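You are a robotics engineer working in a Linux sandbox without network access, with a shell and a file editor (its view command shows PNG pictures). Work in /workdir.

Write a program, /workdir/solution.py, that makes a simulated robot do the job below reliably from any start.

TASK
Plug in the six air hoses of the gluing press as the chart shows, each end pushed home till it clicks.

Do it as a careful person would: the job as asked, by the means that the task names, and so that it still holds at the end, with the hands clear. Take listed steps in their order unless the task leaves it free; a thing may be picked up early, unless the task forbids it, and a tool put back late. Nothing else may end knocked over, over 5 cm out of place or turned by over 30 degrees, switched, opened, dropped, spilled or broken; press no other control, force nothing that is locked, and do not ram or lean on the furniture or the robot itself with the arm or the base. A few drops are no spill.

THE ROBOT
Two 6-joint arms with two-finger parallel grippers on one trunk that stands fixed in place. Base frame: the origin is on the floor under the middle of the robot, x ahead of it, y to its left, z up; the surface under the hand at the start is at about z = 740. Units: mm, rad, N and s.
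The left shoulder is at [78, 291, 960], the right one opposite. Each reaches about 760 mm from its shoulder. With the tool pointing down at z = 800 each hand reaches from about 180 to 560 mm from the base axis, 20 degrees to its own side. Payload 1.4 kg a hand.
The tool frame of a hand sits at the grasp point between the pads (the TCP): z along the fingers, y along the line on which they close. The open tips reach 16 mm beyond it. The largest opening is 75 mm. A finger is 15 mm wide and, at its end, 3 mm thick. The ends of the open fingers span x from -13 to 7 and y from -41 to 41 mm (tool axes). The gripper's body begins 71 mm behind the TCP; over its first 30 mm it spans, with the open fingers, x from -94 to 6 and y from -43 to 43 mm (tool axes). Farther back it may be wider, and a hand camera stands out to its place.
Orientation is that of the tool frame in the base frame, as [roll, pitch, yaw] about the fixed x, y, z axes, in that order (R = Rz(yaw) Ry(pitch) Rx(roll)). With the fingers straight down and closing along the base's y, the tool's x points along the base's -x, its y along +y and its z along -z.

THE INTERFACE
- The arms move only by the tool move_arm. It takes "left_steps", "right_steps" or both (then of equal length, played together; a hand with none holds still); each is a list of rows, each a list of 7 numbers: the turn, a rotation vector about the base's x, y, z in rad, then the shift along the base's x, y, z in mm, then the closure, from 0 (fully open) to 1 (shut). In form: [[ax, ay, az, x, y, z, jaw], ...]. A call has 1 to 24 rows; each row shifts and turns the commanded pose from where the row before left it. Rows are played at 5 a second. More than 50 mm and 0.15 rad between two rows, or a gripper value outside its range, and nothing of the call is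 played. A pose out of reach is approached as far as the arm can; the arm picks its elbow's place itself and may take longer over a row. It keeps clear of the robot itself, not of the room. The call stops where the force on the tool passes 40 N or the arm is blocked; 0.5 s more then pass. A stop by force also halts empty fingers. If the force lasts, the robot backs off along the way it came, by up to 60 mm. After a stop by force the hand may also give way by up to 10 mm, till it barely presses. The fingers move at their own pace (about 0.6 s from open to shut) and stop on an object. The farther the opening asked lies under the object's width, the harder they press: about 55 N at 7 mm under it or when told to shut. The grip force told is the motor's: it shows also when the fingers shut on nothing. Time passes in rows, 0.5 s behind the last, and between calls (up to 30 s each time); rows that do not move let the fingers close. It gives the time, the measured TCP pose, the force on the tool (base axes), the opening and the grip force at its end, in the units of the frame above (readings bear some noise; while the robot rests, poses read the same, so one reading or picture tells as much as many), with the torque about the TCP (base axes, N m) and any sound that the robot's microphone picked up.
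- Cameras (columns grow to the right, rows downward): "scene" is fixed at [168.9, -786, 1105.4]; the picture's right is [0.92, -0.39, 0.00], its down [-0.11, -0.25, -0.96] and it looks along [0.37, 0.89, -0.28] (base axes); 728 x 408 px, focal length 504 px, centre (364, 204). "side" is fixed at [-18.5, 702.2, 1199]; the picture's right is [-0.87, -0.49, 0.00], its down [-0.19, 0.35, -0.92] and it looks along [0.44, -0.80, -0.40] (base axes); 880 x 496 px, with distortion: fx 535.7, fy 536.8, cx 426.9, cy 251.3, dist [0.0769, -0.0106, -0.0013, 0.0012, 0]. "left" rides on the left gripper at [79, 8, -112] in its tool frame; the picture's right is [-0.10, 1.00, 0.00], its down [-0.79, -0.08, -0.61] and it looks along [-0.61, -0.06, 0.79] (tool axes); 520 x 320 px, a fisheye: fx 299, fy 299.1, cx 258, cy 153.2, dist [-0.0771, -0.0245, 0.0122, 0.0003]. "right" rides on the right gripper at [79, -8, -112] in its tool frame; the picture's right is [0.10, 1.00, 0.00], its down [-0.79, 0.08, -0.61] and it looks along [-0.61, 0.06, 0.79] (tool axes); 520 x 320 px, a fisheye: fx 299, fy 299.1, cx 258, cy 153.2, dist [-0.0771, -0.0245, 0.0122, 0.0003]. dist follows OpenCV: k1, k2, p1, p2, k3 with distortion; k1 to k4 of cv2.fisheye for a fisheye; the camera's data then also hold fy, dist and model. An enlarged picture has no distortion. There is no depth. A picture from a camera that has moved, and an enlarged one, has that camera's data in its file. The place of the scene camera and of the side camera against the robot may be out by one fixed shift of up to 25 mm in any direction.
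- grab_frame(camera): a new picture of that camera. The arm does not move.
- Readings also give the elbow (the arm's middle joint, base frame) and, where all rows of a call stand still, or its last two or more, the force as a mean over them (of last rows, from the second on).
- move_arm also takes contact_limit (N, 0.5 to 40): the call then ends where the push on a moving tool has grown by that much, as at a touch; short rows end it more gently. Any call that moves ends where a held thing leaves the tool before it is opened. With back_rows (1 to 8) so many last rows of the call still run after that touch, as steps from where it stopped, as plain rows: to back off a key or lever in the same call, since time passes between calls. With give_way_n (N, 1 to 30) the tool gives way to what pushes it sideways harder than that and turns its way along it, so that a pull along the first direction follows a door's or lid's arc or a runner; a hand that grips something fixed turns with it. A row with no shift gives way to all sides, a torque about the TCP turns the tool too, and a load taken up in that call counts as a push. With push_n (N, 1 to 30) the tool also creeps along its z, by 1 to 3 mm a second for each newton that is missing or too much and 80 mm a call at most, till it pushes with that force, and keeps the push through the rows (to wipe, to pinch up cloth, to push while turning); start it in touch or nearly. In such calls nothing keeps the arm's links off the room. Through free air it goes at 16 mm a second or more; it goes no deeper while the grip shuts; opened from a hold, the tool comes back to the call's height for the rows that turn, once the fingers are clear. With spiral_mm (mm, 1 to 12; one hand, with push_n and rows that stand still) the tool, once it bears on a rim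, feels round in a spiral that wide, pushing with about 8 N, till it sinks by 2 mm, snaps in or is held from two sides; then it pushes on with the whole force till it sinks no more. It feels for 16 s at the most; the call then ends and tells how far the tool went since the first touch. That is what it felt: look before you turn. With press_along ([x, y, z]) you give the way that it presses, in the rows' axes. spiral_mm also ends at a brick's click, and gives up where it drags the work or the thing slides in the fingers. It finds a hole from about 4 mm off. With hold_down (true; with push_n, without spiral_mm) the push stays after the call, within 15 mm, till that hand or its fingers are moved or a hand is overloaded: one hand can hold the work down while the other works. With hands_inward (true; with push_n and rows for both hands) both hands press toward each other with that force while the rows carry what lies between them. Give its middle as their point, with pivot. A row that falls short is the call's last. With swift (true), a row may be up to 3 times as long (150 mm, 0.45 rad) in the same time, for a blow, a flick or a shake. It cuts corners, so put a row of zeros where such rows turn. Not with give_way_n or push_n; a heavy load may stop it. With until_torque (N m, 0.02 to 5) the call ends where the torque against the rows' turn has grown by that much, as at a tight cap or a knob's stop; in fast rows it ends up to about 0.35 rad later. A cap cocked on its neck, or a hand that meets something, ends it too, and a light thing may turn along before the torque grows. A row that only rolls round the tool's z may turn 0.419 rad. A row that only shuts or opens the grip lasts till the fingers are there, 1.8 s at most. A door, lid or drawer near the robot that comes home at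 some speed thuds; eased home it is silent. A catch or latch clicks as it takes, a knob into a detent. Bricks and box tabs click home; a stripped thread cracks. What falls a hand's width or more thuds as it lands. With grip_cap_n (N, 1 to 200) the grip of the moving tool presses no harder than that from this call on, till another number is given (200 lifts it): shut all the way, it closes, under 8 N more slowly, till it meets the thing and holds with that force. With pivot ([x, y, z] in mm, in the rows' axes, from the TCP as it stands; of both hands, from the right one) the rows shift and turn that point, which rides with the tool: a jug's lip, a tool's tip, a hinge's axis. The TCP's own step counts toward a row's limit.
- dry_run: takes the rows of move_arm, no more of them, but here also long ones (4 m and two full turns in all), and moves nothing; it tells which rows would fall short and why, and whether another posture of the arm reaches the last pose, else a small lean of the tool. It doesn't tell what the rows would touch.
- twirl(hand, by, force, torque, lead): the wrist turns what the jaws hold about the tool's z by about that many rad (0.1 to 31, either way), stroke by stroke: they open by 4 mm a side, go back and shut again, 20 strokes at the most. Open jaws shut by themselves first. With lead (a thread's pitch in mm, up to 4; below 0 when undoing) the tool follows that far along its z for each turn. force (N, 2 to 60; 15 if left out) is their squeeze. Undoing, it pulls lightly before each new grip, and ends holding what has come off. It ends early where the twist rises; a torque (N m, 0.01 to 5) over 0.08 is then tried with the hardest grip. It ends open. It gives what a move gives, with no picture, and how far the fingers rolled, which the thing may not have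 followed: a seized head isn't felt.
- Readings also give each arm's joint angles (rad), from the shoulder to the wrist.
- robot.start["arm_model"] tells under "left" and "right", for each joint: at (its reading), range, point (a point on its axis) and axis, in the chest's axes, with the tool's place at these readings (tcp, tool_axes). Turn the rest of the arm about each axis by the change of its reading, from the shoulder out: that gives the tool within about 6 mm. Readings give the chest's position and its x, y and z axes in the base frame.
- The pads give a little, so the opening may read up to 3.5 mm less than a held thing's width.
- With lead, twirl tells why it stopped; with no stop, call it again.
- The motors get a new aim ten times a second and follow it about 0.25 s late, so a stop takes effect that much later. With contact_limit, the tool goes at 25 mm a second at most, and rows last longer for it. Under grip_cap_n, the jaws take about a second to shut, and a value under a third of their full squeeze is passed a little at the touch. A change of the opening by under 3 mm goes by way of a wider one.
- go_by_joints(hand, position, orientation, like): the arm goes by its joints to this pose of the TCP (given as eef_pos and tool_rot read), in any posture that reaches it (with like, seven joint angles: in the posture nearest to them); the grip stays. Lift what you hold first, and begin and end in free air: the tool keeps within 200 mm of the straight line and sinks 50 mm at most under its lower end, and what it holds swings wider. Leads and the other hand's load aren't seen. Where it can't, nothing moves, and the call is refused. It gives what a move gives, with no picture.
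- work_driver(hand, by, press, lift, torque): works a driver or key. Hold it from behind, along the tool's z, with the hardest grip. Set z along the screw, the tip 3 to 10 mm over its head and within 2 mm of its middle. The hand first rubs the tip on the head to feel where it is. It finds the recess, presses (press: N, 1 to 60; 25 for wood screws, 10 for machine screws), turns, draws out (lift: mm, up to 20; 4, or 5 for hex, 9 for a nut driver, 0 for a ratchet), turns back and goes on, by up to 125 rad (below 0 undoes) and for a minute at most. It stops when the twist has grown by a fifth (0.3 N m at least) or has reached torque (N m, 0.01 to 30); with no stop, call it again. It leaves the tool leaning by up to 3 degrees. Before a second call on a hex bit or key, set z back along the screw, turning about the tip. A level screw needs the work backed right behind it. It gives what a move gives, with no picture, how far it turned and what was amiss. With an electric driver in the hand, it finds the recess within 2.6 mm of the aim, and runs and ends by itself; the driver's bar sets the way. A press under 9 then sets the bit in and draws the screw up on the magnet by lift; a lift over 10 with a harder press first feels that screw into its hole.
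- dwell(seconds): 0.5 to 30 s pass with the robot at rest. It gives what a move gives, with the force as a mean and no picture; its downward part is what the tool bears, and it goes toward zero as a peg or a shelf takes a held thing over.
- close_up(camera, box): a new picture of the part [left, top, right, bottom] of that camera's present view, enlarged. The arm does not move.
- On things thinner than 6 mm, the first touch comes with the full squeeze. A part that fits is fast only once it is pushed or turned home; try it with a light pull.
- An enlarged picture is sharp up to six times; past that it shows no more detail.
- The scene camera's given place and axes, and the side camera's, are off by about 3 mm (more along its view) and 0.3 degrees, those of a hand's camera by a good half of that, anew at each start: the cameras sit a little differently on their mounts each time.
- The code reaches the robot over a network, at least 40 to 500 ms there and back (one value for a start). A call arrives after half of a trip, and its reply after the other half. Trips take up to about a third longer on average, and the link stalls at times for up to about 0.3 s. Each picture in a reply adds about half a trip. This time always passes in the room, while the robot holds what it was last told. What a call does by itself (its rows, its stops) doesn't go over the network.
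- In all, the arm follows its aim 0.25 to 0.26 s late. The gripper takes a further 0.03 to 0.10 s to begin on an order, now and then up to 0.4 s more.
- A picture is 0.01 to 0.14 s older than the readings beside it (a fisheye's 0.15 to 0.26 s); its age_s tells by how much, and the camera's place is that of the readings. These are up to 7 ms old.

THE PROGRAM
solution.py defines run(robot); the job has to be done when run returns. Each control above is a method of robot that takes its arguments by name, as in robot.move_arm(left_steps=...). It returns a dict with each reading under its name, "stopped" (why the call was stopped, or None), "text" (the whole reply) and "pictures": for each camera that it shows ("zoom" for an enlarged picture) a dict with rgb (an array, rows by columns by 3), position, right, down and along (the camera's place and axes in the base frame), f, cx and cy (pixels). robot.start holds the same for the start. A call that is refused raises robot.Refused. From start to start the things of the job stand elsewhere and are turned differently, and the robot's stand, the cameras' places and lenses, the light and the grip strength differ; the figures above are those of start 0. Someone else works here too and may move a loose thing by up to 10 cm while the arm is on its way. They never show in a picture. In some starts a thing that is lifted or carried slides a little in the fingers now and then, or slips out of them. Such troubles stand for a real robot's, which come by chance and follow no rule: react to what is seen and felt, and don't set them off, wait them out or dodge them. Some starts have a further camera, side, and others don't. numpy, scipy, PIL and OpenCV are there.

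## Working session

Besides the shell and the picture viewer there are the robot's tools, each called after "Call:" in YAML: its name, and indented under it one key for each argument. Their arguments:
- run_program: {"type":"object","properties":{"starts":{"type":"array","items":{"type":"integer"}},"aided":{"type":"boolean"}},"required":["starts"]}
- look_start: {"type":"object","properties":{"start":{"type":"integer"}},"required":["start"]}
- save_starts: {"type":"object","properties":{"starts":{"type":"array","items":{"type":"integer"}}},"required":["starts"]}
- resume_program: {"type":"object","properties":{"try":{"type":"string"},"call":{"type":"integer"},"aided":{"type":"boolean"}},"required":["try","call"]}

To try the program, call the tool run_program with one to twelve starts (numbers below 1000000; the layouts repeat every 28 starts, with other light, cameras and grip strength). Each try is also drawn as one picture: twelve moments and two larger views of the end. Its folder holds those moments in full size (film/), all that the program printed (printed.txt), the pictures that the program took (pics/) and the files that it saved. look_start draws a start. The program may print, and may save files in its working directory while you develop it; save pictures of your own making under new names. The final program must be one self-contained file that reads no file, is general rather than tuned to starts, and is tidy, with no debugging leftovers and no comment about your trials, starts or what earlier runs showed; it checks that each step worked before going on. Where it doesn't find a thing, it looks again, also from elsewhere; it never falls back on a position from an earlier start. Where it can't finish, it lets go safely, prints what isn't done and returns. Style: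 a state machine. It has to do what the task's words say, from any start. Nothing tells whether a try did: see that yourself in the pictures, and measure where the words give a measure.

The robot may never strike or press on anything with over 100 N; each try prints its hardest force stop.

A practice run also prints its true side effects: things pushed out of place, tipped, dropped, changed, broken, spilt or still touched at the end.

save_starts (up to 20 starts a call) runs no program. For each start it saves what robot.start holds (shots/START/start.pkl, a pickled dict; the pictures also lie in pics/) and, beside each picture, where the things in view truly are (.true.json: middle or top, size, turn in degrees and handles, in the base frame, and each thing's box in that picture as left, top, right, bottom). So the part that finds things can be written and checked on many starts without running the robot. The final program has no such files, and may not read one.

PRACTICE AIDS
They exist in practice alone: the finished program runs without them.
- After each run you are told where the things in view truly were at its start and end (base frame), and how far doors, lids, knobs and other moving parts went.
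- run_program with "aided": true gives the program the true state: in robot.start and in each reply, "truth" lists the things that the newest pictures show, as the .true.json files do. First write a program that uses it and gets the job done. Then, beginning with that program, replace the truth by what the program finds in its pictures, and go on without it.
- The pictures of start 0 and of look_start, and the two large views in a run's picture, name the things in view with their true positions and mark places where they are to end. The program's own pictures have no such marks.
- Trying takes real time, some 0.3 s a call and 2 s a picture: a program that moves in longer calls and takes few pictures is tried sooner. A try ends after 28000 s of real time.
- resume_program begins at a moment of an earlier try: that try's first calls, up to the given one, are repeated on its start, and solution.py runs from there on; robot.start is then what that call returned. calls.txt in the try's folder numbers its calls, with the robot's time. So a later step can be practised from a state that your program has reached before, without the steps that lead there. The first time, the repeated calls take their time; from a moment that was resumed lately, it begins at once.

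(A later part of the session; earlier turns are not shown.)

```bash
cd /workdir; cat src/a_core.py
```

```text
"""Plugs the six air hoses into the gluing press.

The hand cameras find their own pose from the labels on the press, and the plugs by fitting a model to enlarged
pictures. A state machine (`Job`) takes one hose end after the other: it frees the hose or the plug if need be, grips
the sleeve, measures how the plug sits in the fingers, and steers it into its port till the click is heard. At the end
every port is inspected, and what is amiss is done again. Lengths are in mm, angles in rad, forces in N.
"""
from collections import Counter, namedtuple
from itertools import islice, product

import cv2
import numpy as np
from scipy.optimize import least_squares
from scipy.spatial.transform import Rotation

# The press in its own frame: x = 0 on the port face, y to the left, z = 0 on the bench.
BENCH_Z = 740.0
PORT_Z, HOME_X = 32.0, -1.5
PORTS = {"left clamp open": 295.0, "left clamp shut": 255.0, "regulator out": 172.0,
         "valve 1": 95.0, "valve 2": 57.0, "valve 3": 19.0,
         "valve 4": -19.0, "valve 5": -57.0, "valve 6": -95.0,
         "vacuum in": -172.0, "right clamp open": -255.0, "right clamp shut": -295.0}
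PORT_Y = np.array(list(PORTS.values()))
# The labels above the ports: y, z, half width, half height.
LABELS = ([(y, 50.0, 15.1, 5.6) for y in PORT_Y]
          + [(y, 67.0, half, 6.1) for y, half in ((275, 42.1), (172, 28.1), (0, 114.1), (-172, 28.1), (-275, 42.1))])
# How far a hand camera's turn and place stray from one pose to the next, as a covariance.
WOBBLE = np.diag([.005, .007, .005, 1.2, 1.2, 1.2]) ** 2


# ---------------------------------------------------------------- geometry, cameras and joints

X, Y, Z = np.eye(3)
inv = np.linalg.inv


def turn(vector):
    return Rotation.from_rotvec(vector).as_matrix()


def turn_of(matrix):
    return Rotation.from_matrix(matrix).as_rotvec()


def pose(rotation=np.eye(3), position=np.zeros(3)):
    out = np.eye(4)
    out[:3, :3], out[:3, 3] = rotation, position
    return out


def apply(frame, points):
    return np.asarray(points, float) @ frame[:3, :3].T + frame[:3, 3]


def nudge(frame, step):
    """Turns a frame about its own origin and shifts it, both in the outer axes."""
    return pose(turn(step[:3]) @ frame[:3, :3], frame[:3, 3] + step[3:])


def step_to(frame, goal):
    return np.r_[turn_of(goal[:3, :3] @ frame[:3, :3].T), goal[:3, 3] - frame[:3, 3]]


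def between(frame, other):
    return np.linalg.norm(frame[:3, 3] - other[:3, 3])


def unit(vector):
    return vector / np.maximum(np.linalg.norm(vector, axis=-1, keepdims=True), 1e-9)


def tool_axes(heading, lean):
    """The tool facing `heading`, its fingers leaning forward from straight down by `lean`."""
    return turn(heading * Z) @ turn(-lean * Y) @ np.diag([-1.0, 1.0, -1.0])


def mean_over(layer, mask):
    return cv2.filter2D(layer, -1, (mask / mask.sum()).astype(np.float32))


class Picture:
    """A camera picture with its lens; `frame` is the camera's pose in the press frame."""

    def __init__(self, data):
        self.rgb = np.asarray(data["rgb"]).astype(np.float32)
        self.focal = np.array([data["f"], data.get("fy", data["f"])], float)
        self.centre = np.array([data["cx"], data["cy"]], float) - 0.5
        self.fisheye = np.array(data["dist"], float) if data.get("model") == "fisheye" else None
        u, _, vt = np.linalg.svd(np.array([data["right"], data["down"], data["along"]], float).T)
        self.told = pose(u @ vt, data["position"])
        self.frame = self.told

    def pixels(self, points, frame=None):
        frame = self.frame if frame is None else frame
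        v = (np.asarray(points, float) - frame[:3, 3]) @ frame[:3, :3]
        if self.fisheye is None:
            return v[..., :2] / np.maximum(v[..., 2:], 1e-3) * self.focal + self.centre
        r = np.maximum(np.hypot(v[..., 0], v[..., 1]), 1e-9)
        angle = np.arctan2(r, v[..., 2])
        bent = angle * np.polyval(np.r_[self.fisheye[::-1], 1.0], np.minimum(angle, 1.2) ** 2)
        return v[..., :2] * (bent / r)[..., None] * self.focal + self.centre

    def scale_at(self, point):
        """Pixels per millimetre."""
        return self.focal[0] / np.linalg.norm(point - self.frame[:3, 3])

    def inside(self, uv, margin=2):
        height, width = self.rgb.shape[:2]
        return ((uv >= margin) & (uv <= [width - 1 - margin, height - 1 - margin])).all(-1)

    def sample(self, layer, points, frame=None):
        """Values of an image layer at a 2-D array of 3-D points."""
        return cv2.remap(layer, self.pixels(points, frame).astype(np.float32), None, cv2.INTER_LINEAR)


class Chain:
    """The joints of one arm."""
    USED = [0, 1, 3, 4, 5, 6]
    READY = np.array([0.3, 0.6, 1.5, 0.3, 1.57, 0.0])

    def __init__(self, model, chest):
        self.rest = np.array(model["at"], float)[self.USED]
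        self.limits = np.array(model["range"], float)[self.USED]
        self.points = np.array(model["point"], float)[self.USED] + chest
        self.axes = unit(np.array(model["axis"], float)[self.USED])
        u, _, vt = np.linalg.svd(np.array(model["tool_axes"], float).T)
        self.tool = pose(u @ vt, np.array(model["tcp"], float) + chest)

    def forward(self, angles):
        """The tool's pose, and how it turns and shifts with each joint."""
        frame, axes, points = np.eye(4), [], []
        for rotation, axis, point in zip(turn(self.axes * (angles - self.rest)[:, None]), self.axes, self.points):
            axes.append(frame[:3, :3] @ axis)
            points.append(apply(frame, point))
            frame = frame @ pose(rotation, point - rotation @ point)
        frame = frame @ self.tool
        return frame, np.c_[axes, np.cross(axes, frame[:3, 3] - points)].T

    def solve(self, goal, angles):
        """Joint angles for a pose, and whether they reach it with room to spare."""
        weight = np.array([1, 1, 1, 1 / 300, 1 / 300, 1 / 300])
        low, high = self.limits[:, 0] + [.05, .05, .3, .05, .05, .05], self.limits[:, 1] - .05
        for _ in range(40):
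            frame, jacobian = self.forward(angles)
            miss, jacobian = step_to(frame, goal) * weight, jacobian * weight[:, None]
            if np.linalg.norm(miss) < 1e-3:
                return angles, True
            step = jacobian.T @ np.linalg.solve(jacobian @ jacobian.T + 1e-3 * np.eye(6), miss)
            angles = np.clip(angles + step * min(1, 0.4 / np.abs(step).max()), low, high)
        return angles, False


# ---------------------------------------------------------------- finding the press

def label_edges():
    """Points along the labels' borders, with outward normals."""
    points, normals = [], []
    for y, z, half_width, half_height in LABELS:
        for side in (1, -1):
            for t in np.arange(3 - half_width, half_width - 2.5, 3.0):
                points.append((0, y + t, z + side * half_height))
                normals.append(side * Z)
            for t in (-3, 0, 3):
                points.append((0, y + side * half_width, z + t))
                normals.append(side * Y)
    return np.array(points), np.array(normals)


EDGE_POINTS, EDGE_NORMALS = label_edges()


def port_marks(picture):
    """Places on the port face that look like a port with its label, and how strongly."""
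    ys, zs = np.arange(-380.0, 381), np.arange(-30.0, 111)
    face = picture.sample(picture.rgb, np.stack(np.broadcast_arrays(0.0, ys, zs[:, None]), -1))
    blue = np.clip((face[..., 2] - face[..., :2].max(2)) / (face.mean(2) + 10), -0.1, 0.5)
    pale = np.log(cv2.morphologyEx(face.min(2), cv2.MORPH_CLOSE, np.ones((4, 4))) + 25)
    dz, dy = np.mgrid[-28:29, -20:21]

    def contrast(layer, inner, *outer):
        return mean_over(layer, inner) - np.max([mean_over(layer, mask) for mask in outer], axis=0)

    radius = np.hypot(dy, dz)
    ring = contrast(blue, np.abs(radius - 8.7) < 1.3, radius < 5.5, np.abs(radius - 13) < 1.3)
    across, up = np.abs(dy), np.abs(dz - 18)
    label = contrast(pale, (across <= 14) & (up <= 4), (across <= 13) & (dz >= 25) & (dz <= 27),
                     (across <= 13) & (dz >= 9) & (dz <= 11), (np.abs(dy - 18) <= 1) & (up <= 4),
                     (np.abs(dy + 18) <= 1) & (up <= 4))
    score = np.clip(ring / 0.15, 0, 1.5) + np.clip(label / 0.2, 0, 1.5)
    score = cv2.GaussianBlur(score + 0.2 * (ring + label), None, 1.0)
    rows, columns = np.nonzero((score == cv2.dilate(score, np.ones((15, 15)))) & (score > 0.45))
    order = np.argsort(-score[rows, columns])[:20]
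    rows, columns = rows[order], columns[order]
    return np.c_[np.zeros(len(rows)), ys[columns], zs[rows]], score[rows, columns]


def match_ports(picture, spread):
    """The camera pose that puts the most marks on ports, near the expected pose."""
    marks, strength = port_marks(picture)
    ports = np.c_[np.zeros(12), PORT_Y, np.full(12, PORT_Z)]
    seen, expected = picture.pixels(marks), picture.pixels(ports)
    slope = np.stack([(picture.pixels(ports, nudge(picture.frame, step)) - expected) / step.sum()
                      for step in np.diag([1e-3] * 3 + [0.1] * 3)], -1)
    noise = 1.2 * np.linalg.norm(picture.pixels(ports + Z) - expected, axis=1) + 0.7
    best = (0.0, [])
    for first in np.ndindex(min(len(marks), 8), 12):
        step, cover, pairs, total = np.zeros(6), spread, [], 0.0
        free = np.ones((len(marks), 12), bool) & picture.inside(expected, -40)
        while True:
            miss = seen[:, None] - expected - slope @ step
            width = slope @ cover @ slope.transpose(0, 2, 1) + noise[:, None, None] ** 2 * np.eye(2)
            distance = np.where(free, np.einsum("mpi,pij,mpj->mp", miss, inv(width), miss), np.inf)
            mark, port = np.unravel_index((distance - 4 * strength[:, None]).argmin(), free.shape) if pairs else first
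            if distance[mark, port] > 12:
                break
            gain = cover @ slope[port].T @ inv(width[port])
            step, cover = step + gain @ miss[mark, port], cover - gain @ slope[port] @ cover
            total += 1 + strength[mark] - distance[mark, port] / 10
            pairs.append((mark, port))
            free[mark], free[:, port] = False, False
        if total > best[0]:
            best = (total, pairs)
    if not best[1]:
        return picture.frame, 0
    mark, port = np.array(best[1]).T
    prior = np.linalg.cholesky(inv(spread)).T
    fit = least_squares(lambda s: np.r_[((picture.pixels(ports[port], nudge(picture.frame, s)) - seen[mark])
                                         / noise[port, None]).ravel(), prior @ s],
                        np.zeros(6), x_scale=[.01] * 3 + [1] * 3, loss="soft_l1")
    return nudge(picture.frame, fit.x), len(mark)


def find_label_edges(picture, frame, reach):
    """For the label border points that show: the point, its pixel, and the border's normal there."""
    along = np.cross(X, EDGE_NORMALS)
    offsets = np.arange(-reach - 1, reach + 1.01, 0.25)
    line = EDGE_POINTS[:, None] + offsets[:, None] * EDGE_NORMALS[:, None]
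    pale = picture.rgb.min(2)
    profile = np.mean([picture.sample(pale, line + t * along[:, None], frame) for t in (-1, 0, 1)], axis=0)
    drop = profile[:, :-4] - profile[:, 4:]
    k, i = np.clip(drop.argmax(1), 1, drop.shape[1] - 2), np.arange(len(drop))
    before, peak, after = drop[i, k - 1], drop[i, k], drop[i, k + 1]
    shift = offsets[k + 2] + 0.125 * (before - after) / np.minimum(before - 2 * peak + after, -1e-3)
    found = EDGE_POINTS + shift[:, None] * EDGE_NORMALS
    pixel = picture.pixels(found, frame)
    tangent = unit(picture.pixels(found + along, frame) - pixel)
    normal = np.c_[tangent[:, 1], -tangent[:, 0]]
    scale = np.abs(((picture.pixels(found + EDGE_NORMALS, frame) - pixel) * normal).sum(1))
    good = ((peak >= np.maximum(before, after)) & (peak > 0.07 * profile[i, k]) & (profile[i, k] > 55)
            & (profile.min(1) > 10) & (scale > 0.6) & picture.inside(pixel, 4))
    return EDGE_POINTS[good], pixel[good], normal[good], 0.3 + 0.1 * scale[good]


def sight_press(picture, spread):
    """The camera's pose from the press's labels: (step from the expected pose, its covariance), or None."""
    prior = np.linalg.cholesky(inv(spread)).T
    frame, matched = match_ports(picture, spread)
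    if not matched:
        return None
    step = step_to(picture.frame, frame)
    for reach in (2.5, 1.5, 1.0):
        points, pixel, normal, noise = find_label_edges(picture, nudge(picture.frame, step), reach)
        if len(points) < 25:
            return None

        def misses(s):
            return ((picture.pixels(points, nudge(picture.frame, s)) - pixel) * normal).sum(1) / noise

        fit = least_squares(lambda s: np.r_[misses(s), 3 * prior @ s], step, x_scale=[.01] * 3 + [1] * 3, loss="cauchy")
        step = fit.x
    close = np.abs(misses(step)) < 1.2
    if close.sum() < 25 or close.mean() < 0.55:
        return None
    slope = np.stack([(misses(step + d) - misses(step)) / d.sum() for d in np.diag([1e-4] * 3 + [0.01] * 3)], -1)[close]
    return step, inv(slope.T @ slope / 9 + 1e-3 * inv(spread))
```

```bash
cd /workdir; cat src/c_arm.py; cat src/z_dev.py; cat src/x_chart.py
```

```text
# ---------------------------------------------------------------- the arms

class Survey:
    """A Kalman filter for the press's place and for the errors of the arms' joint readings."""
    SLOTS = {"left": slice(3, 9), "right": slice(9, 15)}

    def __init__(self):
        droop = [0, .003, .006, .024, 0, 0]
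        self.mean = np.r_[532.0, -5.0, 0.0, droop, droop]
        self.cover = np.diag(np.r_[20, 22, .03, 2 * [.015, .01, .012, .025, .03, .045]]) ** 2

    def press(self, mean=None):
        mean = self.mean if mean is None else mean
        return pose(turn(mean[2] * Z), [mean[0], mean[1], BENCH_Z])

    def tool(self, hand, mean=None):
        mean = self.mean if mean is None else mean
        return inv(self.press(mean)) @ hand.chain.forward(hand.angles + mean[self.SLOTS[hand.name]])[0] @ hand.slack

    def locate(self, hand, picture):
        """Gives the picture its true camera pose and learns from it; False if the press doesn't show."""
        def camera(mean):
            return self.tool(hand, mean) @ hand.mount

        picture.frame = camera(self.mean)
        slope = np.stack([step_to(picture.frame, camera(self.mean + d)) / 1e-4 for d in 1e-4 * np.eye(15)], -1)
        spread = slope @ self.cover @ slope.T + WOBBLE
        sighting = sight_press(picture, 2 * spread)
        if sighting is None:
            return False
        step, noise = sighting
        about_labels = np.r_[Y, np.cross(Y, picture.frame[:3, 3] - [0, 0, 52])]
        weight = inv(spread + noise + 0.015 ** 2 * np.outer(about_labels, about_labels))
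        gain = self.cover @ slope.T @ weight
        self.mean, self.cover = self.mean + gain @ step, self.cover - gain @ slope @ self.cover
        picture.frame = nudge(picture.frame, spread @ weight @ step)
        return True


# One finger in the tool frame, from its gripping face outwards, and the bulk of the hand behind the fingers.
FINGER = np.array([(6, 0, 16), (6, 3, 16), (-8, 0, 13), (-8, 4, 13), (-42, 0, -19), (-42, 8, -19), (-67, 0, -35),
                   (-67, 8, -35), (-94, 0, -42), (-94, 8, -42), (6, 0, -65), (6, 29, -60)], float)
BULK = np.array([(x, side * y, z) for x, y, z in ((-94, 43, -71), (6, 43, -71), (95, 15, -100))
                 for side in (1, -1)], float)
WIDE, NARROW, SHUT = 75.0, 26.0, 0.0
# The room that the robot's own stand and shoulders take, in the base frame.
STAND_X, STAND_Z, SHOULDERS_X = 197.0, 860.0, 150.0
MISHAPS = {"thud": "Something was heard to fall.", "pop": "A plug was heard to come out of its port."}


def finger_points(gap):
    return [(FINGER + gap / 2 * Y) * [1, side, 1] for side in (1, -1)]


def clears_press(tool):
    """Whether the hand, a little open, is clear of the press and the bench at this pose."""
    x, _, z = apply(tool, np.concatenate([*finger_points(NARROW), BULK])).T
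    return bool(np.all(x < np.where(z < 84, -4, 18)) and z[-len(BULK):].min() > 15)


class Hand:
    """One arm with its gripper and camera. Poses are true ones, in the press frame."""

    def __init__(self, robot, name, survey):
        self.robot, self.name, self.survey = robot, name, survey
        self.side = 1 if name == "left" else -1
        self.chain = Chain(robot.start["arm_model"][name], np.array(robot.start["chest position"], float))
        self.jaw, self.offset = 0.0, np.eye(4)
        self.take(robot.start)
        self.view = Picture(robot.start["pictures"][name])
        self.mount = inv(self.told) @ self.view.told

    def take(self, reply):
        """Takes in the readings and sounds of a reply."""
        def reading(key):
            return np.array(reply[f"{self.name}_{key}"], float)

        self.told = pose(Rotation.from_euler("xyz", reading("tool_rot")).as_matrix(), reading("eef_pos"))
        self.angles = reading("joint angles")[Chain.USED]
        self.slack = inv(self.chain.forward(self.angles)[0]) @ self.told
        self.gap, self.force = float(reading("finger_gap")), reading("wrist_force")
        self.stopped, heard = reply.get("stopped"), str(reply.get("heard"))
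        self.clicked = "snap" in heard or "click" in heard
        for sound, notice in MISHAPS.items():
            if sound in heard:
                print(notice)

    @property
    def tool(self):
        return self.survey.tool(self) @ self.offset

    def overlap(self, goal):
        """How far the hand at this pose would be too near the robot itself."""
        x, _, z = apply(self.survey.press() @ goal, BULK).T
        return max(np.max(np.where(z < STAND_Z, STAND_X, SHOULDERS_X) - x), 0.0)

    def kept_clear(self, goal):
        return pose(position=self.overlap(goal) * X) @ goal

    def can_reach(self, goal, leeway=0.0):
        """Whether the tool gets to this pose, or to one at most `leeway` ahead of it."""
        return (self.overlap(goal) <= leeway and clears_press(goal)
                and self.chain.solve(self.survey.press() @ self.kept_clear(goal), Chain.READY)[1])

    def reading_for(self, goal):
        """What the tool's pose will read when it is truly at the goal."""
        errors = self.survey.mean[Survey.SLOTS[self.name]]
        goal = self.survey.press() @ goal @ inv(self.slack @ self.offset)
        angles, _ = self.chain.solve(goal, self.angles + errors)
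        return self.chain.forward(angles - errors)[0] @ inv(self.chain.forward(angles)[0]) @ goal @ self.slack

    def play(self, steps, **options):
        """Plays steps of turn and shift (base axes); False if they were stopped or the tool fell far short."""
        for first in range(0, len(steps), 24):
            batch = steps[first:first + 24]
            aim = self.told[:3, 3] + np.sum(batch, axis=0)[3:]
            rows = [[*map(float, step), self.jaw] for step in batch]
            self.take(self.robot.move_arm(**{self.name + "_steps": rows}, **options))
            if self.stopped or np.linalg.norm(aim - self.told[:3, 3]) > 28:
                return False
        return True

    def go(self, *goals, pace=35.0, **options):
        """Goes through poses in straight lines, at most `pace` mm a row."""
        steps, at = [], self.told
        for goal in goals:
            goal = self.reading_for(self.kept_clear(goal))
            step, at = step_to(at, goal), goal
            count = int(max(np.linalg.norm(step[:3]) / 0.13, np.linalg.norm(step[3:]) / pace)) + 1
            steps += [step / count] * count
        return self.play(steps, **options)

    def settle(self, goal):
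        """Makes up for the arm's lag, till the tool is within 2 mm of a near pose."""
        for _ in range(2):
            if np.abs(goal - self.tool)[:3, 3].max() > 2:
                self.go(goal)

    def travel(self, goal, height, **options):
        """Goes up to a height, across, and down to the goal; the hand turns by way of facing forward."""
        ends = [pose(frame[:3, :3], np.r_[frame[:2, 3], max(frame[2, 3], height)]) for frame in (self.tool, goal)]
        turned = heading_of(ends[1]) - heading_of(ends[0])
        halfway = pose(turn(turned / 2 * Z) @ ends[0][:3, :3], (ends[0][:3, 3] + ends[1][:3, 3]) / 2)
        return self.go(ends[0], *([halfway] if abs(turned) > 2 else []), ends[1], goal, **options)

    def get_to(self, goal, height):
        """Travels with empty fingers; where the straight way fails, it goes by a roomy pose on its own side."""
        if self.travel(goal, height):
            return True
        roomy = pose(tool_axes(0, 0.4), [-150, 200 * self.side, 200])
        self.go(pose(position=[15 if self.tool[0, 3] < -150 else -15, 0, 25]) @ self.tool)
        self.travel(roomy, height)
        return self.travel(goal, height)

    def touch_down(self, lowest):
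        """Lowers the tool till it meets something, at most to that height."""
        self.play([np.r_[0, 0, 0, 0, 0, -2.0]] * int((self.tool[2, 3] - lowest) / 2), contact_limit=7)

    def set_gap(self, gap):
        """The opening that the fingers take with the next move."""
        self.jaw = 1 - gap / WIDE

    def grip(self, gap):
        self.set_gap(gap)
        self.play([np.zeros(6)])

    def rest(self, seconds):
        self.take(self.robot.dwell(seconds=seconds))

    def look(self):
        """Takes a picture at rest; where the press shows in it, the hand's pose is corrected by that."""
        self.rest(0.5)
        picture = Picture(self.robot.grab_frame(camera=self.name)["pictures"][self.name])
        picture.sighted = self.survey.locate(self, picture)
        if picture.sighted:
            self.offset = inv(self.survey.tool(self)) @ picture.frame @ inv(self.mount)
        picture.bench = bench_colour(picture)
        self.view = self.prepare(picture, picture.bench)
        return picture

    def zoom(self, point, half):
        """An enlarged picture of the last view, reaching `half` mm round a point."""
        size = np.array(self.view.rgb.shape[1::-1])
        half = min(half * self.view.scale_at(point), size[1] / 2)
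        centre = np.clip(self.view.pixels(point), half, size - half)
        reply = self.robot.close_up(camera=self.name, box=[int(v) for v in np.r_[centre - half, centre + half]])
        return self.prepare(Picture(reply["pictures"]["zoom"]), self.view.bench)

    def prepare(self, picture, bench):
        """Gives a picture its camera's pose, its colour layers, and a mask of what the fingers leave free."""
        picture.frame = self.tool @ self.mount
        picture.layers = colour_layers(picture.rgb, bench)
        picture.free = np.ones(picture.rgb.shape[:2], np.float32)
        for finger in finger_points(self.gap):
            outline = cv2.convexHull(picture.pixels(finger, self.mount).astype(np.int32))
            cv2.fillConvexPoly(picture.free, outline, 0)
        return picture


# ---------------- development hooks
import pickle, time, functools
np.set_printoptions(precision=1,suppress=True,linewidth=220)
_LOG=open('log.txt','w'); _REC=[]; _S=dict(n=0,t=0,truth=None,state='',job=None,pic=None)
def note(*a): print(*a,file=_LOG,flush=True)
def deg(s): return np.r_[np.degrees(s[:3]),s[3:]]
def short(f): return '(%.1f %.1f %.1f h%.0f p%.0f)'%(*f[:3,3],np.degrees(heading_of(f)),np.degrees(np.arcsin(np.clip(f[2,0],-1,1))))
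def truths(colour):
    out=[]
    for t in _S['truth'] or []:
        if t['name']==colour+' hose plug':
            h=np.radians(t['yaw']+90); out.append('[%.0f %.0f %.0f h%.0f t%.0f]'%(*(np.array(t['centre'])-[536,-10,740]+[8.5*np.cos(h),8.5*np.sin(h),0]),t['yaw']+90,t['tilt']))
    return ' '.join(out)
class Proxy:
    def __init__(s,r): s.r=r; s.start=r.start; s.Refused=r.Refused
    def __getattr__(s,k):
        def call(**kw):
            out=getattr(s.r,k)(**kw); _S['n']+=1; _S['t']=out.get('time_s',_S['t'])
            if out.get('pictures'): _S['truth']=out.get('truth')
            return out
        return call
def wrap(owner,name,after):
    f=getattr(owner,name) if not isinstance(owner,dict) else owner[name]
    @functools.wraps(f)
    def g(*a,**k):
        r=f(*a,**k); after(r,*a,**k); return r
    if isinstance(owner,dict): owner[name]=g
    else: setattr(owner,name,g)
def _play(r,h,steps,**o):
    note('   %d %.0fs %s %d'%(_S['n'],_S['t'],h.name[0],len(steps)),deg(np.sum(steps,0)) if len(steps) else '','at',h.tool[:3,3],'F',h.force,'gap',h.gap,h.heard,(h.stopped or '')[:60],'' if r or h.stopped else 'SHORT')
wrap(Hand,'play',_play)
wrap(Hand,'take',lambda r,h,reply:setattr(h,'heard',str(reply.get('heard',''))))
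def _prep(r,h,p,b):
    p.n=_S['n']; j=_S['job']
    _REC.append(dict(kind='pic',n=p.n,hand=h.name,zoom=p.fisheye is None,frame=p.frame,tool=h.tool,gap=h.gap,bench=b,truth=_S['truth'],state=_S['state'],port=j.port,colour=j.colour,sighted=getattr(p,'sighted',None),mount=h.mount,press=h.survey.press()))
    if p.fisheye is not None: note('  look',p.n,h.name,'sighted',p.sighted,'offset',deg(step_to(np.eye(4),h.offset)))
wrap(Hand,'prepare',_prep)
def _fit(r,p,c,f,s,*a,**k):
    _REC.append(dict(kind='fit',n=p.n,colour=c,prior=f,spread=s,fit=tuple(r),state=_S['state']))
    if p.fisheye is None: note('  fit',p.n,c,short(f),'->',short(r.frame),(np.array(r[1:])*100).round().astype(int),truths(c))
wrap(globals(),'fit_plug',_fit)
wrap(globals(),'find_plugs',lambda r,p,c:(r or _S['state']!='get_bearings') and note('  found',p.n,c,*map(short,r),truths(c)))
wrap(globals(),'clutter',lambda r,p,c,f:note('  clutter',[int(v) for v in r.values()]))
wrap(globals(),'find_hoses',lambda r,p,c,**k:note('  hoses',p.n,c,len(r)))
def _shot(job):
    c='side' if 'side' in job.robot.start['pictures'] else 'scene'
    job.robot.grab_frame(camera=c); note('  shot',_S['n'],c,truths(job.colour))
def _run(self):
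    _S['job']=self; state=self.get_bearings
    try:
        while state:
            name=_S['state']=state.__name__
            note('%s %s %s try %d t=%.0f n=%d'%(name.upper(),self.port,self.colour,self.attempts[self.colour],_S['t'],_S['n']),short(self.spot) if name=='relay' else '%s %.0f lean %.0f flip %.0f %s %s %s'%(self.grasp.hold.part,self.grasp.hold.along,np.degrees(self.grasp.lean),self.grasp.flip,self.hand.name,short(self.plug),self.errand.__name__) if name=='hover' else self.hanging if name=='lift' else '')
            if name=='lay_down': _shot(self)
            state=state()
            if _S['t']>LIMIT: note('TIME'); break
    finally:
        pickle.dump(_REC,open('rec.pkl','wb')); note('END open',[p for p in PORTS if p not in self.plugged],dict(self.attempts))
Job.run=_run
LIMIT=3200
def run(robot):
    Job(Proxy(robot)).run()

# experiment: pictures of the chart
def choose_hose(self):
    for hand in self.hands[::-1]:
        self.use(hand); hand.set_gap(WIDE)
        for x,y,z,lean in ((-200,30,320,1.0),(-170,130,360,0.9)):
            hand.get_to(facing(x,y*hand.side,z,lean),200)
            hand.look()
            reply=hand.robot.close_up(camera=hand.name,box=[130,0,390,140]); hand.prepare(Picture(reply['pictures']['zoom']),hand.view.bench)
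    return self.finish
Job.choose_hose=choose_hose
```

```bash
cd /workdir; sed -n 1,330p src/d_job.py
```

```text
# ---------------------------------------------------------------- the job

# The chart, in the order of work. The hoses that change sides come last, when the others can't be dragged along.
CHART = {"black": ("valve 6", "vacuum in"), "blue": ("valve 1", "regulator out"),
         "green": ("valve 3", "left clamp open"), "white": ("valve 4", "right clamp open"),
         "red": ("valve 2", "left clamp shut"), "yellow": ("valve 5", "right clamp shut")}
COLOUR_AT = {port: colour for colour, ports in CHART.items() for port in ports}
LEANS = LEAN, _, BACK_LEAN = np.radians([40, 20, -10])
TRAVEL_Z, HANGING_Z, NEAR = 100.0, 490.0, 14.0
# A lifted hose is laid down along this line: plugs between the two middle valves, its bight curving to one side.
LAYING_LINE = np.array([(-110.0, -10), (-170, -5), (-232, 10), (-278, 60), (-285, 130)])
LAYING_TURN = np.radians([0, 0, 10, 40, 55])
ATTEMPTS, LIFTS = 36, 4
Grasp = namedtuple("Grasp", "hold lean flip")
PUSHING = Grasp(SLEEVE_HOLD, LEAN, 0.0)
Loose = namedtuple("Loose", "frame score clutter view")


def ahead(frame, by):
    return frame @ pose(position=by * X)


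def raised(frame, by):
    return pose(position=by * Z) @ frame


def grip_on(plug, grasp=PUSHING):
    """The tool's pose with its fingertips round a plug or its hose, as deep as the plug's underside."""
    axes = tool_axes(grasp.flip, grasp.lean)
    depth = 16 + 6 * np.tan(grasp.lean) - RADIUS / np.cos(grasp.lean)
    return plug @ pose(axes, grasp.hold.along * X - depth * axes[:, 2])


def by_hose(place, length):
    """The plug's frame and the hold, for a grip on a hose some way behind its plug."""
    return ahead(place, length), HOSE_HOLD._replace(along=-length)


def in_port(plug):
    return plug[2, 3] > PORT_Z - 5


def facing(x, y, z, lean):
    return pose(tool_axes(0, lean), [x, y, z])


def above(grip):
    """The tool's pose for a close look before a grip."""
    return raised(grip @ pose(position=-15 * Z), 40)


def at_height(tool, z):
    """The tool's pose at another height; the higher, the more it must lean."""
    return pose(turn(-0.0037 * max(z - 100, 0) * Y) @ tool[:3, :3], [*tool[:2, 3], z])


def aloft(tool, hold):
    """The tool's pose high enough for a plug in this hold to swing clear of the bench."""
    return at_height(tool, 70 + 1.3 * max(CONE - hold.along, 0))


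def drawn_back(plug, hold):
    """A plug drawn out from under whatever may lie on its front."""
    return pose(position=max(hold.along - STEM, -54) * unit(plug[:3, 0] * [1, 1, 0])) @ plug


def run_up(spot, hold):
    """From where a plug is brought down to a spot: one that sticks out from behind, one that hangs from ahead."""
    return ahead(spot, max(CONE - hold.along, 0) - 50)


def can_take(hand, plug, grasp=PUSHING, by_way_of=drawn_back):
    """Whether a hand reaches a plug, and the places that it passes before and after."""
    grip, passed = grip_on(plug, grasp), grip_on(by_way_of(plug, grasp.hold), grasp)
    return (hand.can_reach(grip) and hand.can_reach(above(grip), leeway=12)
            and hand.can_reach(aloft(passed, grasp.hold), leeway=90))


def vantage(x, y):
    """The tool's pose that shows a place on the bench between the open fingers."""
    return facing(np.clip(x - 90, -275, -150), y, 185, 0.1)


def dangling(hand, x, y, z, turned=0.0):
    """The tool's pose with a hose hanging down on both sides of its fingers."""
    return at_height(pose(tool_axes(hand.side * (turned - np.pi / 2), 0), [x, y, 0]), z)


def way_up(hand, place):
    x, y = place[:2, 3]
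    return [dangling(hand, x + forward, y, z) for forward, z in ((0, 190), (20, 340), (45, HANGING_Z))]


def way_down(hand, length):
    """The tool's poses that lay a hanging hose down like a rope."""
    run = np.r_[0, np.cumsum(np.linalg.norm(np.diff(LAYING_LINE, axis=0), axis=1))]
    heights = np.interp(run, [0, run[-1]], [length, 28])
    return [dangling(hand, x, -hand.side * y, z, turned)
            for (x, y), z, turned in zip(LAYING_LINE, heights, LAYING_TURN)]


class Job:
    """The state machine: each state is a method that returns the next one."""

    def __init__(self, robot):
        survey = Survey()
        self.robot = robot
        self.hands = [Hand(robot, name, survey) for name in ("left", "right")]
        self.hand = self.hands[0]
        # What is known of the work: the ports that are done, the hoses laid on top, where loose plugs were seen.
        self.plugged, self.freed = set(), set()
        self.hints = {colour: [] for colour in CHART}
        # What has been tried, for each hose and for each port, so that a failed way isn't just repeated.
        self.tried_at = {colour: [] for colour in CHART}
        self.attempts, self.snags, self.searches, self.doubts = Counter(), Counter(), Counter(), Counter()
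        self.lifts, self.relays, self.holds_tried, self.misses = Counter(), Counter(), Counter(), 0
        # The end in hand: its hose and port, the hose's loose plugs, and the one chosen.
        self.colour = self.port = self.found = self.loose = None
        # The grip: on what, how, the state that follows it, and where the plug is laid or how far the hose hangs.
        self.plug = self.grasp = self.errand = self.spot = self.hanging = None
        # The plug's pose in the tool frame, as expected and as measured.
        self.held = self.aimed = None

    def run(self):
        """Runs the states. After a refused call or an unusable picture it sets down what it holds and goes on."""
        state, faults = self.get_bearings, 0
        while state and faults < 15:
            try:
                state = state()
            except (self.robot.Refused, ValueError, cv2.error) as fault:
                print(f"The step {state.__name__} failed: {fault}")
                faults += 1
                state = state if state == self.get_bearings else self.let_go if faults < 10 else self.finish
        for port in PORTS:
            if port not in self.plugged:
                print(f"Not done: the {COLOUR_AT[port]} hose is not plugged into {port}.")

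    # ---- helpers

    def open_ports(self, colour):
        return sorted(set(CHART[colour]) - self.plugged, key=PORTS.get)

    def unfinished(self):
        return [colour for colour in CHART if self.open_ports(colour) and self.attempts[colour] < ATTEMPTS]

    @property
    def side(self):
        """The side of the press that the hose belongs on."""
        return np.sign(PORTS[CHART[self.colour][0]])

    @property
    def gently(self):
        """Options for a move with a hose in tow; the pull allowed grows when it keeps catching."""
        return {"contact_limit": min(12 + 3 * self.snags[self.colour], 27)}

    def snag(self):
        """Notes that the hose has caught on something, and gives the state that follows."""
        self.snags[self.colour] += 1
        return self.let_go

    def holding(self):
        return self.grasp.hold.thinnest < self.hand.gap < self.grasp.hold.thickest

    def park(self, hand):
        if hand.tool[1, 3] * hand.side < 370 or hand.tool[2, 3] < 200:
            hand.get_to(facing(-250, 400 * hand.side, 220, 0.2), 150)

    def use(self, hand):
        """Makes a hand the one at work, with the other out of its way."""
        self.park(self.hands[hand.side > 0])
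        self.hand = hand
        return hand

    def look_at(self, x, y):
        """A picture of the bench round a place, by the hand in use if that is near enough."""
        near_enough = y * self.hand.side > -70 and self.hand.can_reach(vantage(x, y), leeway=10)
        hand = self.use(self.hand if near_enough else self.hands[int(y < 0)])
        hand.set_gap(WIDE)
        hand.get_to(vantage(x, y), TRAVEL_Z)
        return hand.look()

    def note_plugs(self, picture):
        """Remembers where the plugs of each colour seem to be, as a hint for later searches."""
        for colour, hints in self.hints.items():
            hints += [plug for plug in find_plugs(picture, colour) if all(apart(plug, hint) > 20 for hint in hints)]

    def examine(self, plug):
        """A plug of the last view, checked in an enlarged picture; None if it isn't one."""
        picture = self.hand.zoom(apply(plug, MIDDLE), 48)
        fit = fit_either_way(picture, self.colour, plug, [0, 0, .1, 2.5, 2, 0])
        least = 1.05 if self.searches[self.colour] % 2 else 1.25
        if convincing(fit, least) and not discoloured(picture, self.colour, fit.frame):
            areas = {hold: area + 100 * self.shielded(ahead(fit.frame, hold.along))
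                     for hold, area in clutter(picture, self.colour, fit.frame).items()}
            return Loose(fit.frame, fit.score, areas, self.hand.view)

    def shielded(self, place):
        """Whether a place on the bench lies under the end of a hose that is plugged in."""
        return place[0, 3] > -70 and any(abs(place[1, 3] - PORTS[port]) < 22 for port in self.plugged)

    def tries_at(self, place):
        """How often the fingers have been sent to about this place for the hose."""
        return sum(between(place, other) < 25 for other in self.tried_at[self.colour])

    def tethered(self, place):
        """Whether the hose runs straight from a place on it to an end that is plugged in."""
        ways = [(at_port(port, CONE) - place)[:3, 3] * [1, 1, 0] for port in CHART[self.colour] if port in self.plugged]
        return any(abs(place[:3, 0] @ unit(way)) > 0.95 for way in ways)

    def trapped(self):
        """Whether the hose lies on the wrong side, within the bow of a plugged one, or partly out of sight."""
        spans = [sorted(map(PORTS.get, ports)) for colour, ports in CHART.items() if not self.open_ports(colour)]
        ys = [loose.frame[1, 3] for loose in self.found]
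        return (len(ys) < 2 or any(self.side * y < -110 for y in ys)
                or any(low + 15 < y < high - 15 for low, high in spans for y in ys))

    def pusher(self, port, loose):
        """The hand that can take a plug straight to a port; None if it is hemmed in, hard to grip or out of reach."""
        relays = self.relays[port]
        if loose.clutter[SLEEVE_HOLD] > 30 + 25 * relays or self.holds_tried[port, "sleeve"] > relays + 1:
            return None
        hands = [hand for hand in self.hands if PORTS[port] * hand.side > -60 and can_take(hand, loose.frame)]
        return max(hands, key=lambda hand: hand.side * (PORTS[port] + 2 * loose.frame[1, 3]), default=None)

    def check(self, port):
        """The fit of the plug that belongs in a port, in an enlarged picture of the last view."""
        return fit_plugged(self.hand.zoom(apply(at_port(port, HOME_X - 1), MIDDLE), 32), COLOUR_AT[port], port)

    def close_look(self):
        """Where the plug that is to be gripped shows in a new picture, or None."""
        picture, hold = self.hand.look(), self.grasp.hold
        if hold.part == "hose":
            planned = ahead(self.plug, hold.along)
            place = hose_near(picture, self.colour, planned)
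            if place is None or (self.tethered(place) and between(place, planned) > NEAR):
                return None
            return ahead(place, -hold.along)
        if in_port(self.plug):
            return self.plug
        fit = fit_lying(self.hand.zoom(apply(self.plug, MIDDLE), 40), self.colour, self.plug)
        return fit.frame if convincing(fit) else None

    def withdraw(self):
        """Opens the fingers a little and draws them back and up."""
        hand = self.hand
        hand.grip(max(hand.gap + 9, 15))
        back = raised(hand.tool @ pose(position=-20 * Z), 10)
        hand.go(back, raised(back, 40))

    # ---- states

    def get_bearings(self):
        """Each hand looks over its half of the bench, which places the press and the plugs. Where the press
        doesn't show, it looks from other places."""
        for hand in self.hands:
            sightings = 0
            for x, y in product((-130, -60, -190), (230, 90)[::hand.side]):
                picture = self.look_at(x, y * hand.side)
                if picture.sighted:
                    sightings += 1
                    self.note_plugs(picture)
                if sightings == 2:
                    break
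            if not sightings:
                print(f"The {hand.name} hand's camera doesn't find the press.")
                return self.finish
        return self.choose_hose

    def choose_hose(self):
        """Takes the next hose with a loose end; one that gives trouble is put off."""
        if not self.unfinished():
            return self.inspect
        self.colour = min(self.unfinished(), key=lambda colour: 3 * self.attempts[colour] // ATTEMPTS)
        self.attempts[self.colour] += 1
        return self.find_ends

    def find_ends(self):
        """Looks for the hose's loose plugs: first where they were seen last, then elsewhere."""
        ports = self.open_ports(self.colour)
        centre = np.median([plug[:2, 3] for plug in self.hints[self.colour]] or [(-110, PORTS[ports[0]])], axis=0)
        elsewhere = sorted(product((-80, -210), (340, 200, 60, -60, -200, -340)),
                           key=lambda place: np.linalg.norm(place - centre))
        found = []
        for count, place in enumerate([centre] + elsewhere):
            for plug in find_plugs(self.look_at(*place), self.colour):
                if all(apart(plug, other.frame) > 12 for other in found):
                    found += filter(None, [self.examine(plug)])
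            if len(found) >= len(ports) or (found and count >= 3):
                break
        found.sort(key=lambda loose: -loose.score)
        self.found = sorted(found[:len(ports)], key=lambda loose: loose.frame[1, 3])
        if found:
            self.hints[self.colour] = [loose.frame for loose in self.found]
        return self.choose_end

    def choose_end(self):
        """A plug that can go straight to a port goes first. Of two, it is the one with the longer way, so that the
        hose doesn't come to lie on its own other plug."""
        ports = self.open_ports(self.colour)
        middle = np.mean([loose.frame[1, 3] for loose in self.found] or [0])
        self.port = max(ports, key=lambda port: abs(PORTS[port] - middle))
        may_lift = len(ports) == 2 and self.lifts[self.colour] < LIFTS
        if may_lift and (not self.found or (self.colour not in self.freed and self.trapped())):
            return self.plan_lift
        if not self.found:
            self.searches[self.colour] += 1
            self.attempts[self.colour] += 2
            return self.inspect if self.searches[self.colour] % 2 else self.plan_fishing
        order = -1 if self.port == ports[-1] else 1
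        ports, plugs = ports[::order], self.found[::order]
        for pair in product(ports, plugs):
            if self.pusher(*pair):
                self.port, self.loose = pair
                return self.plan
        self.loose = plugs[0]
        return self.plan_lift if may_lift and self.relays[self.port] >= 3 else self.plan_relay

    def plan(self):
        """Sends a clear plug straight to its port, if a hand reaches both."""
        hand = self.pusher(self.port, self.loose)
        if not hand:
            return self.plan_relay
        self.use(hand)
        self.plug, self.grasp, self.errand = self.loose.frame, PUSHING, self.carry
        return self.hover

    def plan_relay(self):
        """A plug that is hemmed in or out of reach is first moved to a free spot, by itself or by its hose."""
```

```bash
cd /workdir; sed -n 331,610p src/d_job.py
```

```text
        plug = self.loose.frame
        options = [(area + 12 * (hold is NUT_HOLD), plug, hold) for hold, area in self.loose.clutter.items()]
        for place, _ in find_hoses(self.loose.view, self.colour):
            way = apply(plug, CONE * X) - place[:3, 3]
            place, length = pointing(place, way), np.linalg.norm(way) - CONE
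            bend = max(0.85 - min(place[:3, 0] @ unit(way), plug[:3, 0] @ unit(way)), 0)
            if 42 < length < 200:
                cost = 15 + 0.25 * length + 200 * bend + 60 * self.tethered(place) + 100 * self.shielded(place)
                options.append((cost, *by_hose(place, min(length, 120))))
        options.sort(key=lambda option: option[0] + 35 * self.holds_tried[self.port, option[2].part]
                     + 50 * self.tries_at(ahead(option[1], option[2].along)))
        return self.choose_way([option[1:] for option in options], plug[:2, 3])

    def plan_fishing(self):
        """A plug that doesn't show is drawn into view by its hose, which is taken by turns where it runs up to the
        press and where it is farthest from its other end."""
        other = at_port(next(port for port in CHART[self.colour] if port != self.port), CONE)[:3, 3]
        places = [place for aside in (-130, 0, 130) for place, _ in
                  find_hoses(self.look_at(-160, np.clip(other[1] + aside, -380, 380)), self.colour)]
        if self.searches[self.colour] % 4:
            places.sort(key=lambda place: 200 * self.tethered(place) + 100 * self.shielded(place) - place[0, 3])
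        else:
            places = [pointing(place, place[:3, 3] - other) for place in places]
            places.sort(key=lambda place: -np.linalg.norm(place[:3, 3] - other))
        options = [by_hose(place, 100) for place in sorted(places[:40], key=self.tries_at)]
        return self.choose_way(options, (-100, (other[1] + PORTS[self.port]) / 2))

    def choose_way(self, options, place):
        """Chooses a hand, a grasp and a free spot near a place, from where the plug can go to its port."""
        near = np.array([np.clip(place[0], -140, -110), self.side * np.clip(self.side * place[1], 10, 350)])
        spots = free_spots(self.look_at(*near), near, self.side)
        movers = sorted(self.hands, key=lambda hand: -hand.side * place[1])
        ways = [(plug, Grasp(hold, lean, flip), hand) for plug, hold in options
                for lean, flip, hand in product(LEANS[::-1] if hold.part == "hose" else LEANS, (0.0, np.pi), movers)]
        ways = list(islice((way for way in ways if can_take(way[2], *way[:2])), 16))
        for heading, (plug, grasp, hand), spot in product((0, 0.5, -0.5, 1.0, -1.0, 1.6, -1.6), ways, spots):
            if can_take(hand, lying(*spot, heading), grasp, run_up):
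                self.use(hand)
                self.plug, self.grasp, self.spot, self.errand = plug, grasp, lying(*spot, heading), self.relay
                return self.hover
        return self.choose_hose

    def plan_lift(self):
        """Chooses a clear place to lift the hose by: far from its plugs, and behind the hoses that are plugged in."""
        plugs = self.hints[self.colour] or [lying(-100, 0, 0)]
        middle, places = np.mean([apply(plug, -140 * X)[1] for plug in plugs]), []

        def length_to(place):
            return min(min(np.linalg.norm(apply(plug, STEM * X) - place[:3, 3]) for plug in plugs), TIP_TO_TIP / 2)

        def merit(place, shown):
            return length_to(place) - 1.5 * max(place[0, 3] + 260, 0) + 40 * shown - 100 * self.tries_at(place)

        for aside in (0, -110, 110):
            places += find_hoses(self.look_at(-190, np.clip(middle + aside, -380, 380)), self.colour)
            if any(merit(*place) > 130 for place in places):
                break
        places.sort(key=lambda place: -merit(*place))
        lifters = sorted(self.hands, key=lambda hand: hand.side * self.side)
        for (place, _), hand, flip in product(places[:20], lifters, (0.0, np.pi)):
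            grasp = Grasp(HOSE_HOLD, BACK_LEAN, flip)
            handy = -2.0 < hand.side * heading_of(grip_on(place, grasp)) < 1.2 and can_take(hand, place, grasp)
            if (handy and length_to(place) > 50
                    and all(hand.can_reach(goal, leeway=40) for goal in way_up(hand, place))):
                self.use(hand)
                self.plug, self.grasp, self.errand = place, grasp, self.lift
                self.hanging = TIP_TO_TIP - max(length_to(place), 120)
                return self.hover
        self.lifts[self.colour] += 1
        return self.choose_end

    def hover(self):
        """Looks again from close by at what is to be gripped, and follows it if it lies elsewhere."""
        hand, hold = self.hand, self.grasp.hold
        self.tried_at[self.colour].append(ahead(self.plug, hold.along))
        hand.set_gap(NARROW + 10)
        for _ in range(3):
            if not hand.get_to(above(grip_on(self.plug, self.grasp)), TRAVEL_Z):
                break
            seen = self.close_look()
            if seen is None:
                self.doubts[self.colour] += 1
                return self.choose_hose if self.doubts[self.colour] % 3 else self.pick_up
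            near = between(ahead(seen, hold.along), ahead(self.plug, hold.along)) < NEAR
            if hand.can_reach(grip_on(seen, self.grasp), leeway=8):
                self.plug = seen
            if near:
                return self.pick_up
            if self.plug is not seen:
                break
        return self.choose_hose

    def pick_up(self):
        """Grips, and draws the plug back so that a hose that lies on its front slides off."""
        hand, hold = self.hand, self.grasp.hold
        goal = grip_on(self.plug, self.grasp)
        self.holds_tried[self.port, hold.part] += 1
        hand.set_gap(hold.opening)
        unloaded = hand.force[2]
        arrived = hand.go(raised(goal, 30), raised(goal, 16), pace=15)
        if not arrived or (hand.force[2] > unloaded + 6 and hand.tool[2, 3] > goal[2, 3] + 20):
            hand.go(above(goal))
            return self.choose_hose
        hand.settle(raised(goal, 16))
        hand.touch_down(goal[2, 3] - (7 if apply(self.plug, hold.along * X)[2] < RADIUS + 2 else 1))
        hand.grip(SHUT)
        if not self.holding():
            self.withdraw()
            return self.choose_hose
        short = apply(inv(self.plug), goal[:3, 3]) - apply(inv(self.plug), hand.tool[:3, 3])
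        self.held = inv(goal) @ self.plug @ pose(position=short * [1, 0, 1])
        self.hints[self.colour] = [plug for plug in self.hints[self.colour] if apart(plug, self.plug) > 20]
        self.misses, self.aimed = 0, inv(hand.tool) @ self.plug
        if in_port(self.plug):
            return self.errand
        drawn = drawn_back(self.plug, hold) @ inv(self.aimed)
        hand.go(raised(drawn, 5), raised(drawn, 35), pace=15, **self.gently)
        return self.snag() if hand.stopped else self.errand

    def relay(self):
        """Lays the plug down on the chosen spot so that the hose trails straight behind it."""
        hand, hold = self.hand, self.grasp.hold
        self.relays[self.port] += 1
        arrived = (hand.go(aloft(hand.tool, hold), **self.gently)
                   and hand.travel(aloft(run_up(self.spot, hold) @ inv(self.held), hold), 0, **self.gently)
                   and hand.go(raised(self.spot @ inv(self.held), 10), **self.gently))
        return self.let_go if arrived else self.snag()

    def let_go(self):
        """Sets down what the fingers hold."""
        hand = self.hand
        if self.held is not None:
            plug = hand.tool @ self.held
            if self.holding():
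                plug = lying(min(plug[0, 3], -60), plug[1, 3], heading_of(plug))
                goal = plug @ inv(self.held)
                if hand.tool[2, 3] > goal[2, 3] + 25 or hand.tool[0, 3] > goal[0, 3] + 10:
                    hand.go(raised(goal, min(hand.tool[2, 3] - goal[2, 3], 100)), raised(goal, 20), pace=20)
                hand.touch_down(goal[2, 3] - 3)
            else:
                print(f"The {self.colour} hose has slipped out of the fingers.")
            self.hints[self.colour].append(plug)
            self.held = None
            self.withdraw()
        return self.choose_hose

    def lift(self):
        """Draws the hose up from under the others till it hangs free; where it catches, it gives slack and tries
        again from the side."""
        hand, catches = self.hand, 0
        self.lifts[self.colour] += 1
        self.relays.clear()
        self.holds_tried.clear()
        path = way_up(hand, self.plug) + [dangling(hand, *LAYING_LINE[0], HANGING_Z)]
        while path and self.holding():
            if hand.go(path[0], **self.gently) and between(hand.kept_clear(path[0]), hand.tool) < 14:
                path.pop(0)
                continue
            catches += 1
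            if catches > 3:
                hand.go(dangling(hand, *self.plug[:2, 3], 150), pace=20)
                return self.snag()
            x, y, z = hand.tool[:3, 3]
            hand.go(dangling(hand, x, y, max(z - 70, 50)), dangling(hand, x, y + 40 * (-1) ** catches, max(z - 50, 60)))
        return self.let_go if path else self.lay_down

    def lay_down(self):
        """Lays the hanging hose on top of the others."""
        hand = self.hand
        hand.rest(2)
        self.hints[self.colour] = [lying(-140, 0, 0)]
        self.freed.add(self.colour)
        if not hand.go(*way_down(hand, self.hanging), pace=14):
            return self.let_go
        self.held = None
        self.withdraw()
        hand.go(dangling(hand, -235, -60 * hand.side, 130, 0.8))
        return self.choose_hose

    def carry(self):
        """Brings the plug before its port; a long way is taken high, so that the hose sweeps nothing along."""
        hand, goal = self.hand, at_port(self.port, -45, rise=8) @ inv(self.held)
        height = np.clip(0.6 * abs(goal[1, 3] - hand.tool[1, 3]), 70, 150)
        arrived = hand.travel(goal, height, **self.gently)
        if not self.holding():
            return self.let_go
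        return self.line_up if arrived else self.snag()

    def line_up(self):
        """Measures how the plug sits in the fingers; one that sits badly is laid down and taken anew."""
        hand = self.hand
        if not (hand.go(at_port(self.port, -29, rise=1) @ inv(self.held)) and self.holding()):
            return self.let_go
        hand.look()
        if np.linalg.norm(hand.force) > 7 + 3 * self.snags[self.colour]:
            return self.snag()
        expected = hand.tool @ self.held
        fit = best_fit(hand.zoom(apply(expected, MIDDLE), 22), self.colour,
                       [expected @ pose(position=y * Y) for y in (-2.5, 0, 2.5)], [.25, .04, .02, 1.5, 1.2, 2.5])
        tilt = (inv(expected) @ fit.frame)[2, 0]
        sits_badly = abs(tilt) > 0.13 or fit.brass < 0.08 or (self.misses and hand.gap < 13.4)
        if self.misses >= 3 or (sits_badly and self.relays[self.port] < 3):
            return self.take_anew
        plain_tilt = tilt - np.clip(tilt, -0.05, 0.05)
        tip = apply(fit.frame, MIDDLE) + (STEM - MIDDLE[0]) * (expected[:3, 0] + plain_tilt * Z)
        self.aimed = ahead(inv(hand.tool) @ pose(expected[:3, :3], tip), -STEM)
        return self.push

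    def take_anew(self):
        """Backs away from the port with the plug and looks for a spot to lay it down."""
        near = np.array([-110, PORTS[self.port]])
        self.hand.go(at_port(self.port, -50, rise=20) @ inv(self.held))
        self.hand.travel(vantage(*near) @ pose(turn(0.3 * Y)), TRAVEL_Z, **self.gently)
        self.spot = lying(*free_spots(self.hand.look(), near, self.side)[0], 0)
        return self.relay

    def push(self):
        """Steers the plug along the port's axis in short steps, making up for the arm's give, till it clicks."""
        hand = self.hand
        start, forward = hand.told, hand.survey.press()[:3, 0]
        commanded, depth = np.zeros(6), (hand.tool @ self.aimed)[0, 3]
        aside, rise = (0.0, 0.8, -0.8)[self.misses], 1.0 * (depth < -14)
        for count in range(18):
            step = step_to(hand.told, hand.reading_for(at_port(self.port, depth, aside, rise) @ inv(self.aimed)))
            step *= 0.55 if count and depth < -14 else 0.9
            step[3:] += 4.5 * forward
            commanded += step
            went_on = hand.play([step / 2] * 2)
            lag = commanded - step_to(start, hand.told)
            depth, _, height = (hand.tool @ self.aimed)[:3, 3]
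            missed = depth < -10 and (lag[3:] @ forward > 17 or (depth > -16 and height < PORT_Z - 3.5))
            if hand.clicked or missed or not went_on or np.linalg.norm(lag[3:]) > 48:
                break
        clicked = hand.clicked
        if went_on:
            hand.play([-lag / 4] * 4)
        if clicked or hand.clicked:
            self.plugged.add(self.port)
            self.held = None
            self.withdraw()
            return self.choose_hose
        self.misses += 1
        hand.go(pose(position=-22 * X) @ hand.tool, pace=10)
        return self.line_up

    def inspect(self):
        """Checks every port, from other sides too where a plug that has clicked doesn't show. A plug that stands
        out is pushed in anew, one that is missing is fetched again."""
        ports, fits = list(PORTS)[::self.hand.side], {}
        for group in (ports[first:first + 3] for first in range(0, len(ports), 3)):
            self.look_at(-60, np.mean([PORTS[port] for port in group]))
            fits.update({port: self.check(port) for port in group})
        for port, aside in product(ports, (-55, 55)):
            if port in self.plugged and not convincing(fits[port]):
                self.look_at(-60, PORTS[port] + aside)
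                fits[port] = self.check(port)
        depths = {port: fit.frame[0, 3] for port, fit in fits.items() if convincing(fit)}
        home = {port for port, depth in depths.items() if depth > HOME_X - 2.7}
        for port in self.plugged - home:
            self.hints[COLOUR_AT[port]] = []
        self.plugged = home
        for port, depth in depths.items():
            if port not in home and COLOUR_AT[port] in self.unfinished():
                self.port, self.colour = port, COLOUR_AT[port]
                self.plug, self.grasp, self.errand = at_port(port, depth), PUSHING, self.push
                self.attempts[self.colour] += 3
                self.use(self.hands[PORTS[port] < 0])
                return self.hover
        return self.choose_hose if self.unfinished() else self.finish

    def finish(self):
        """Leaves the hands empty and clear of the work."""
        self.let_go()
        self.park(self.hand)


def run(robot):
    Job(robot).run()
```

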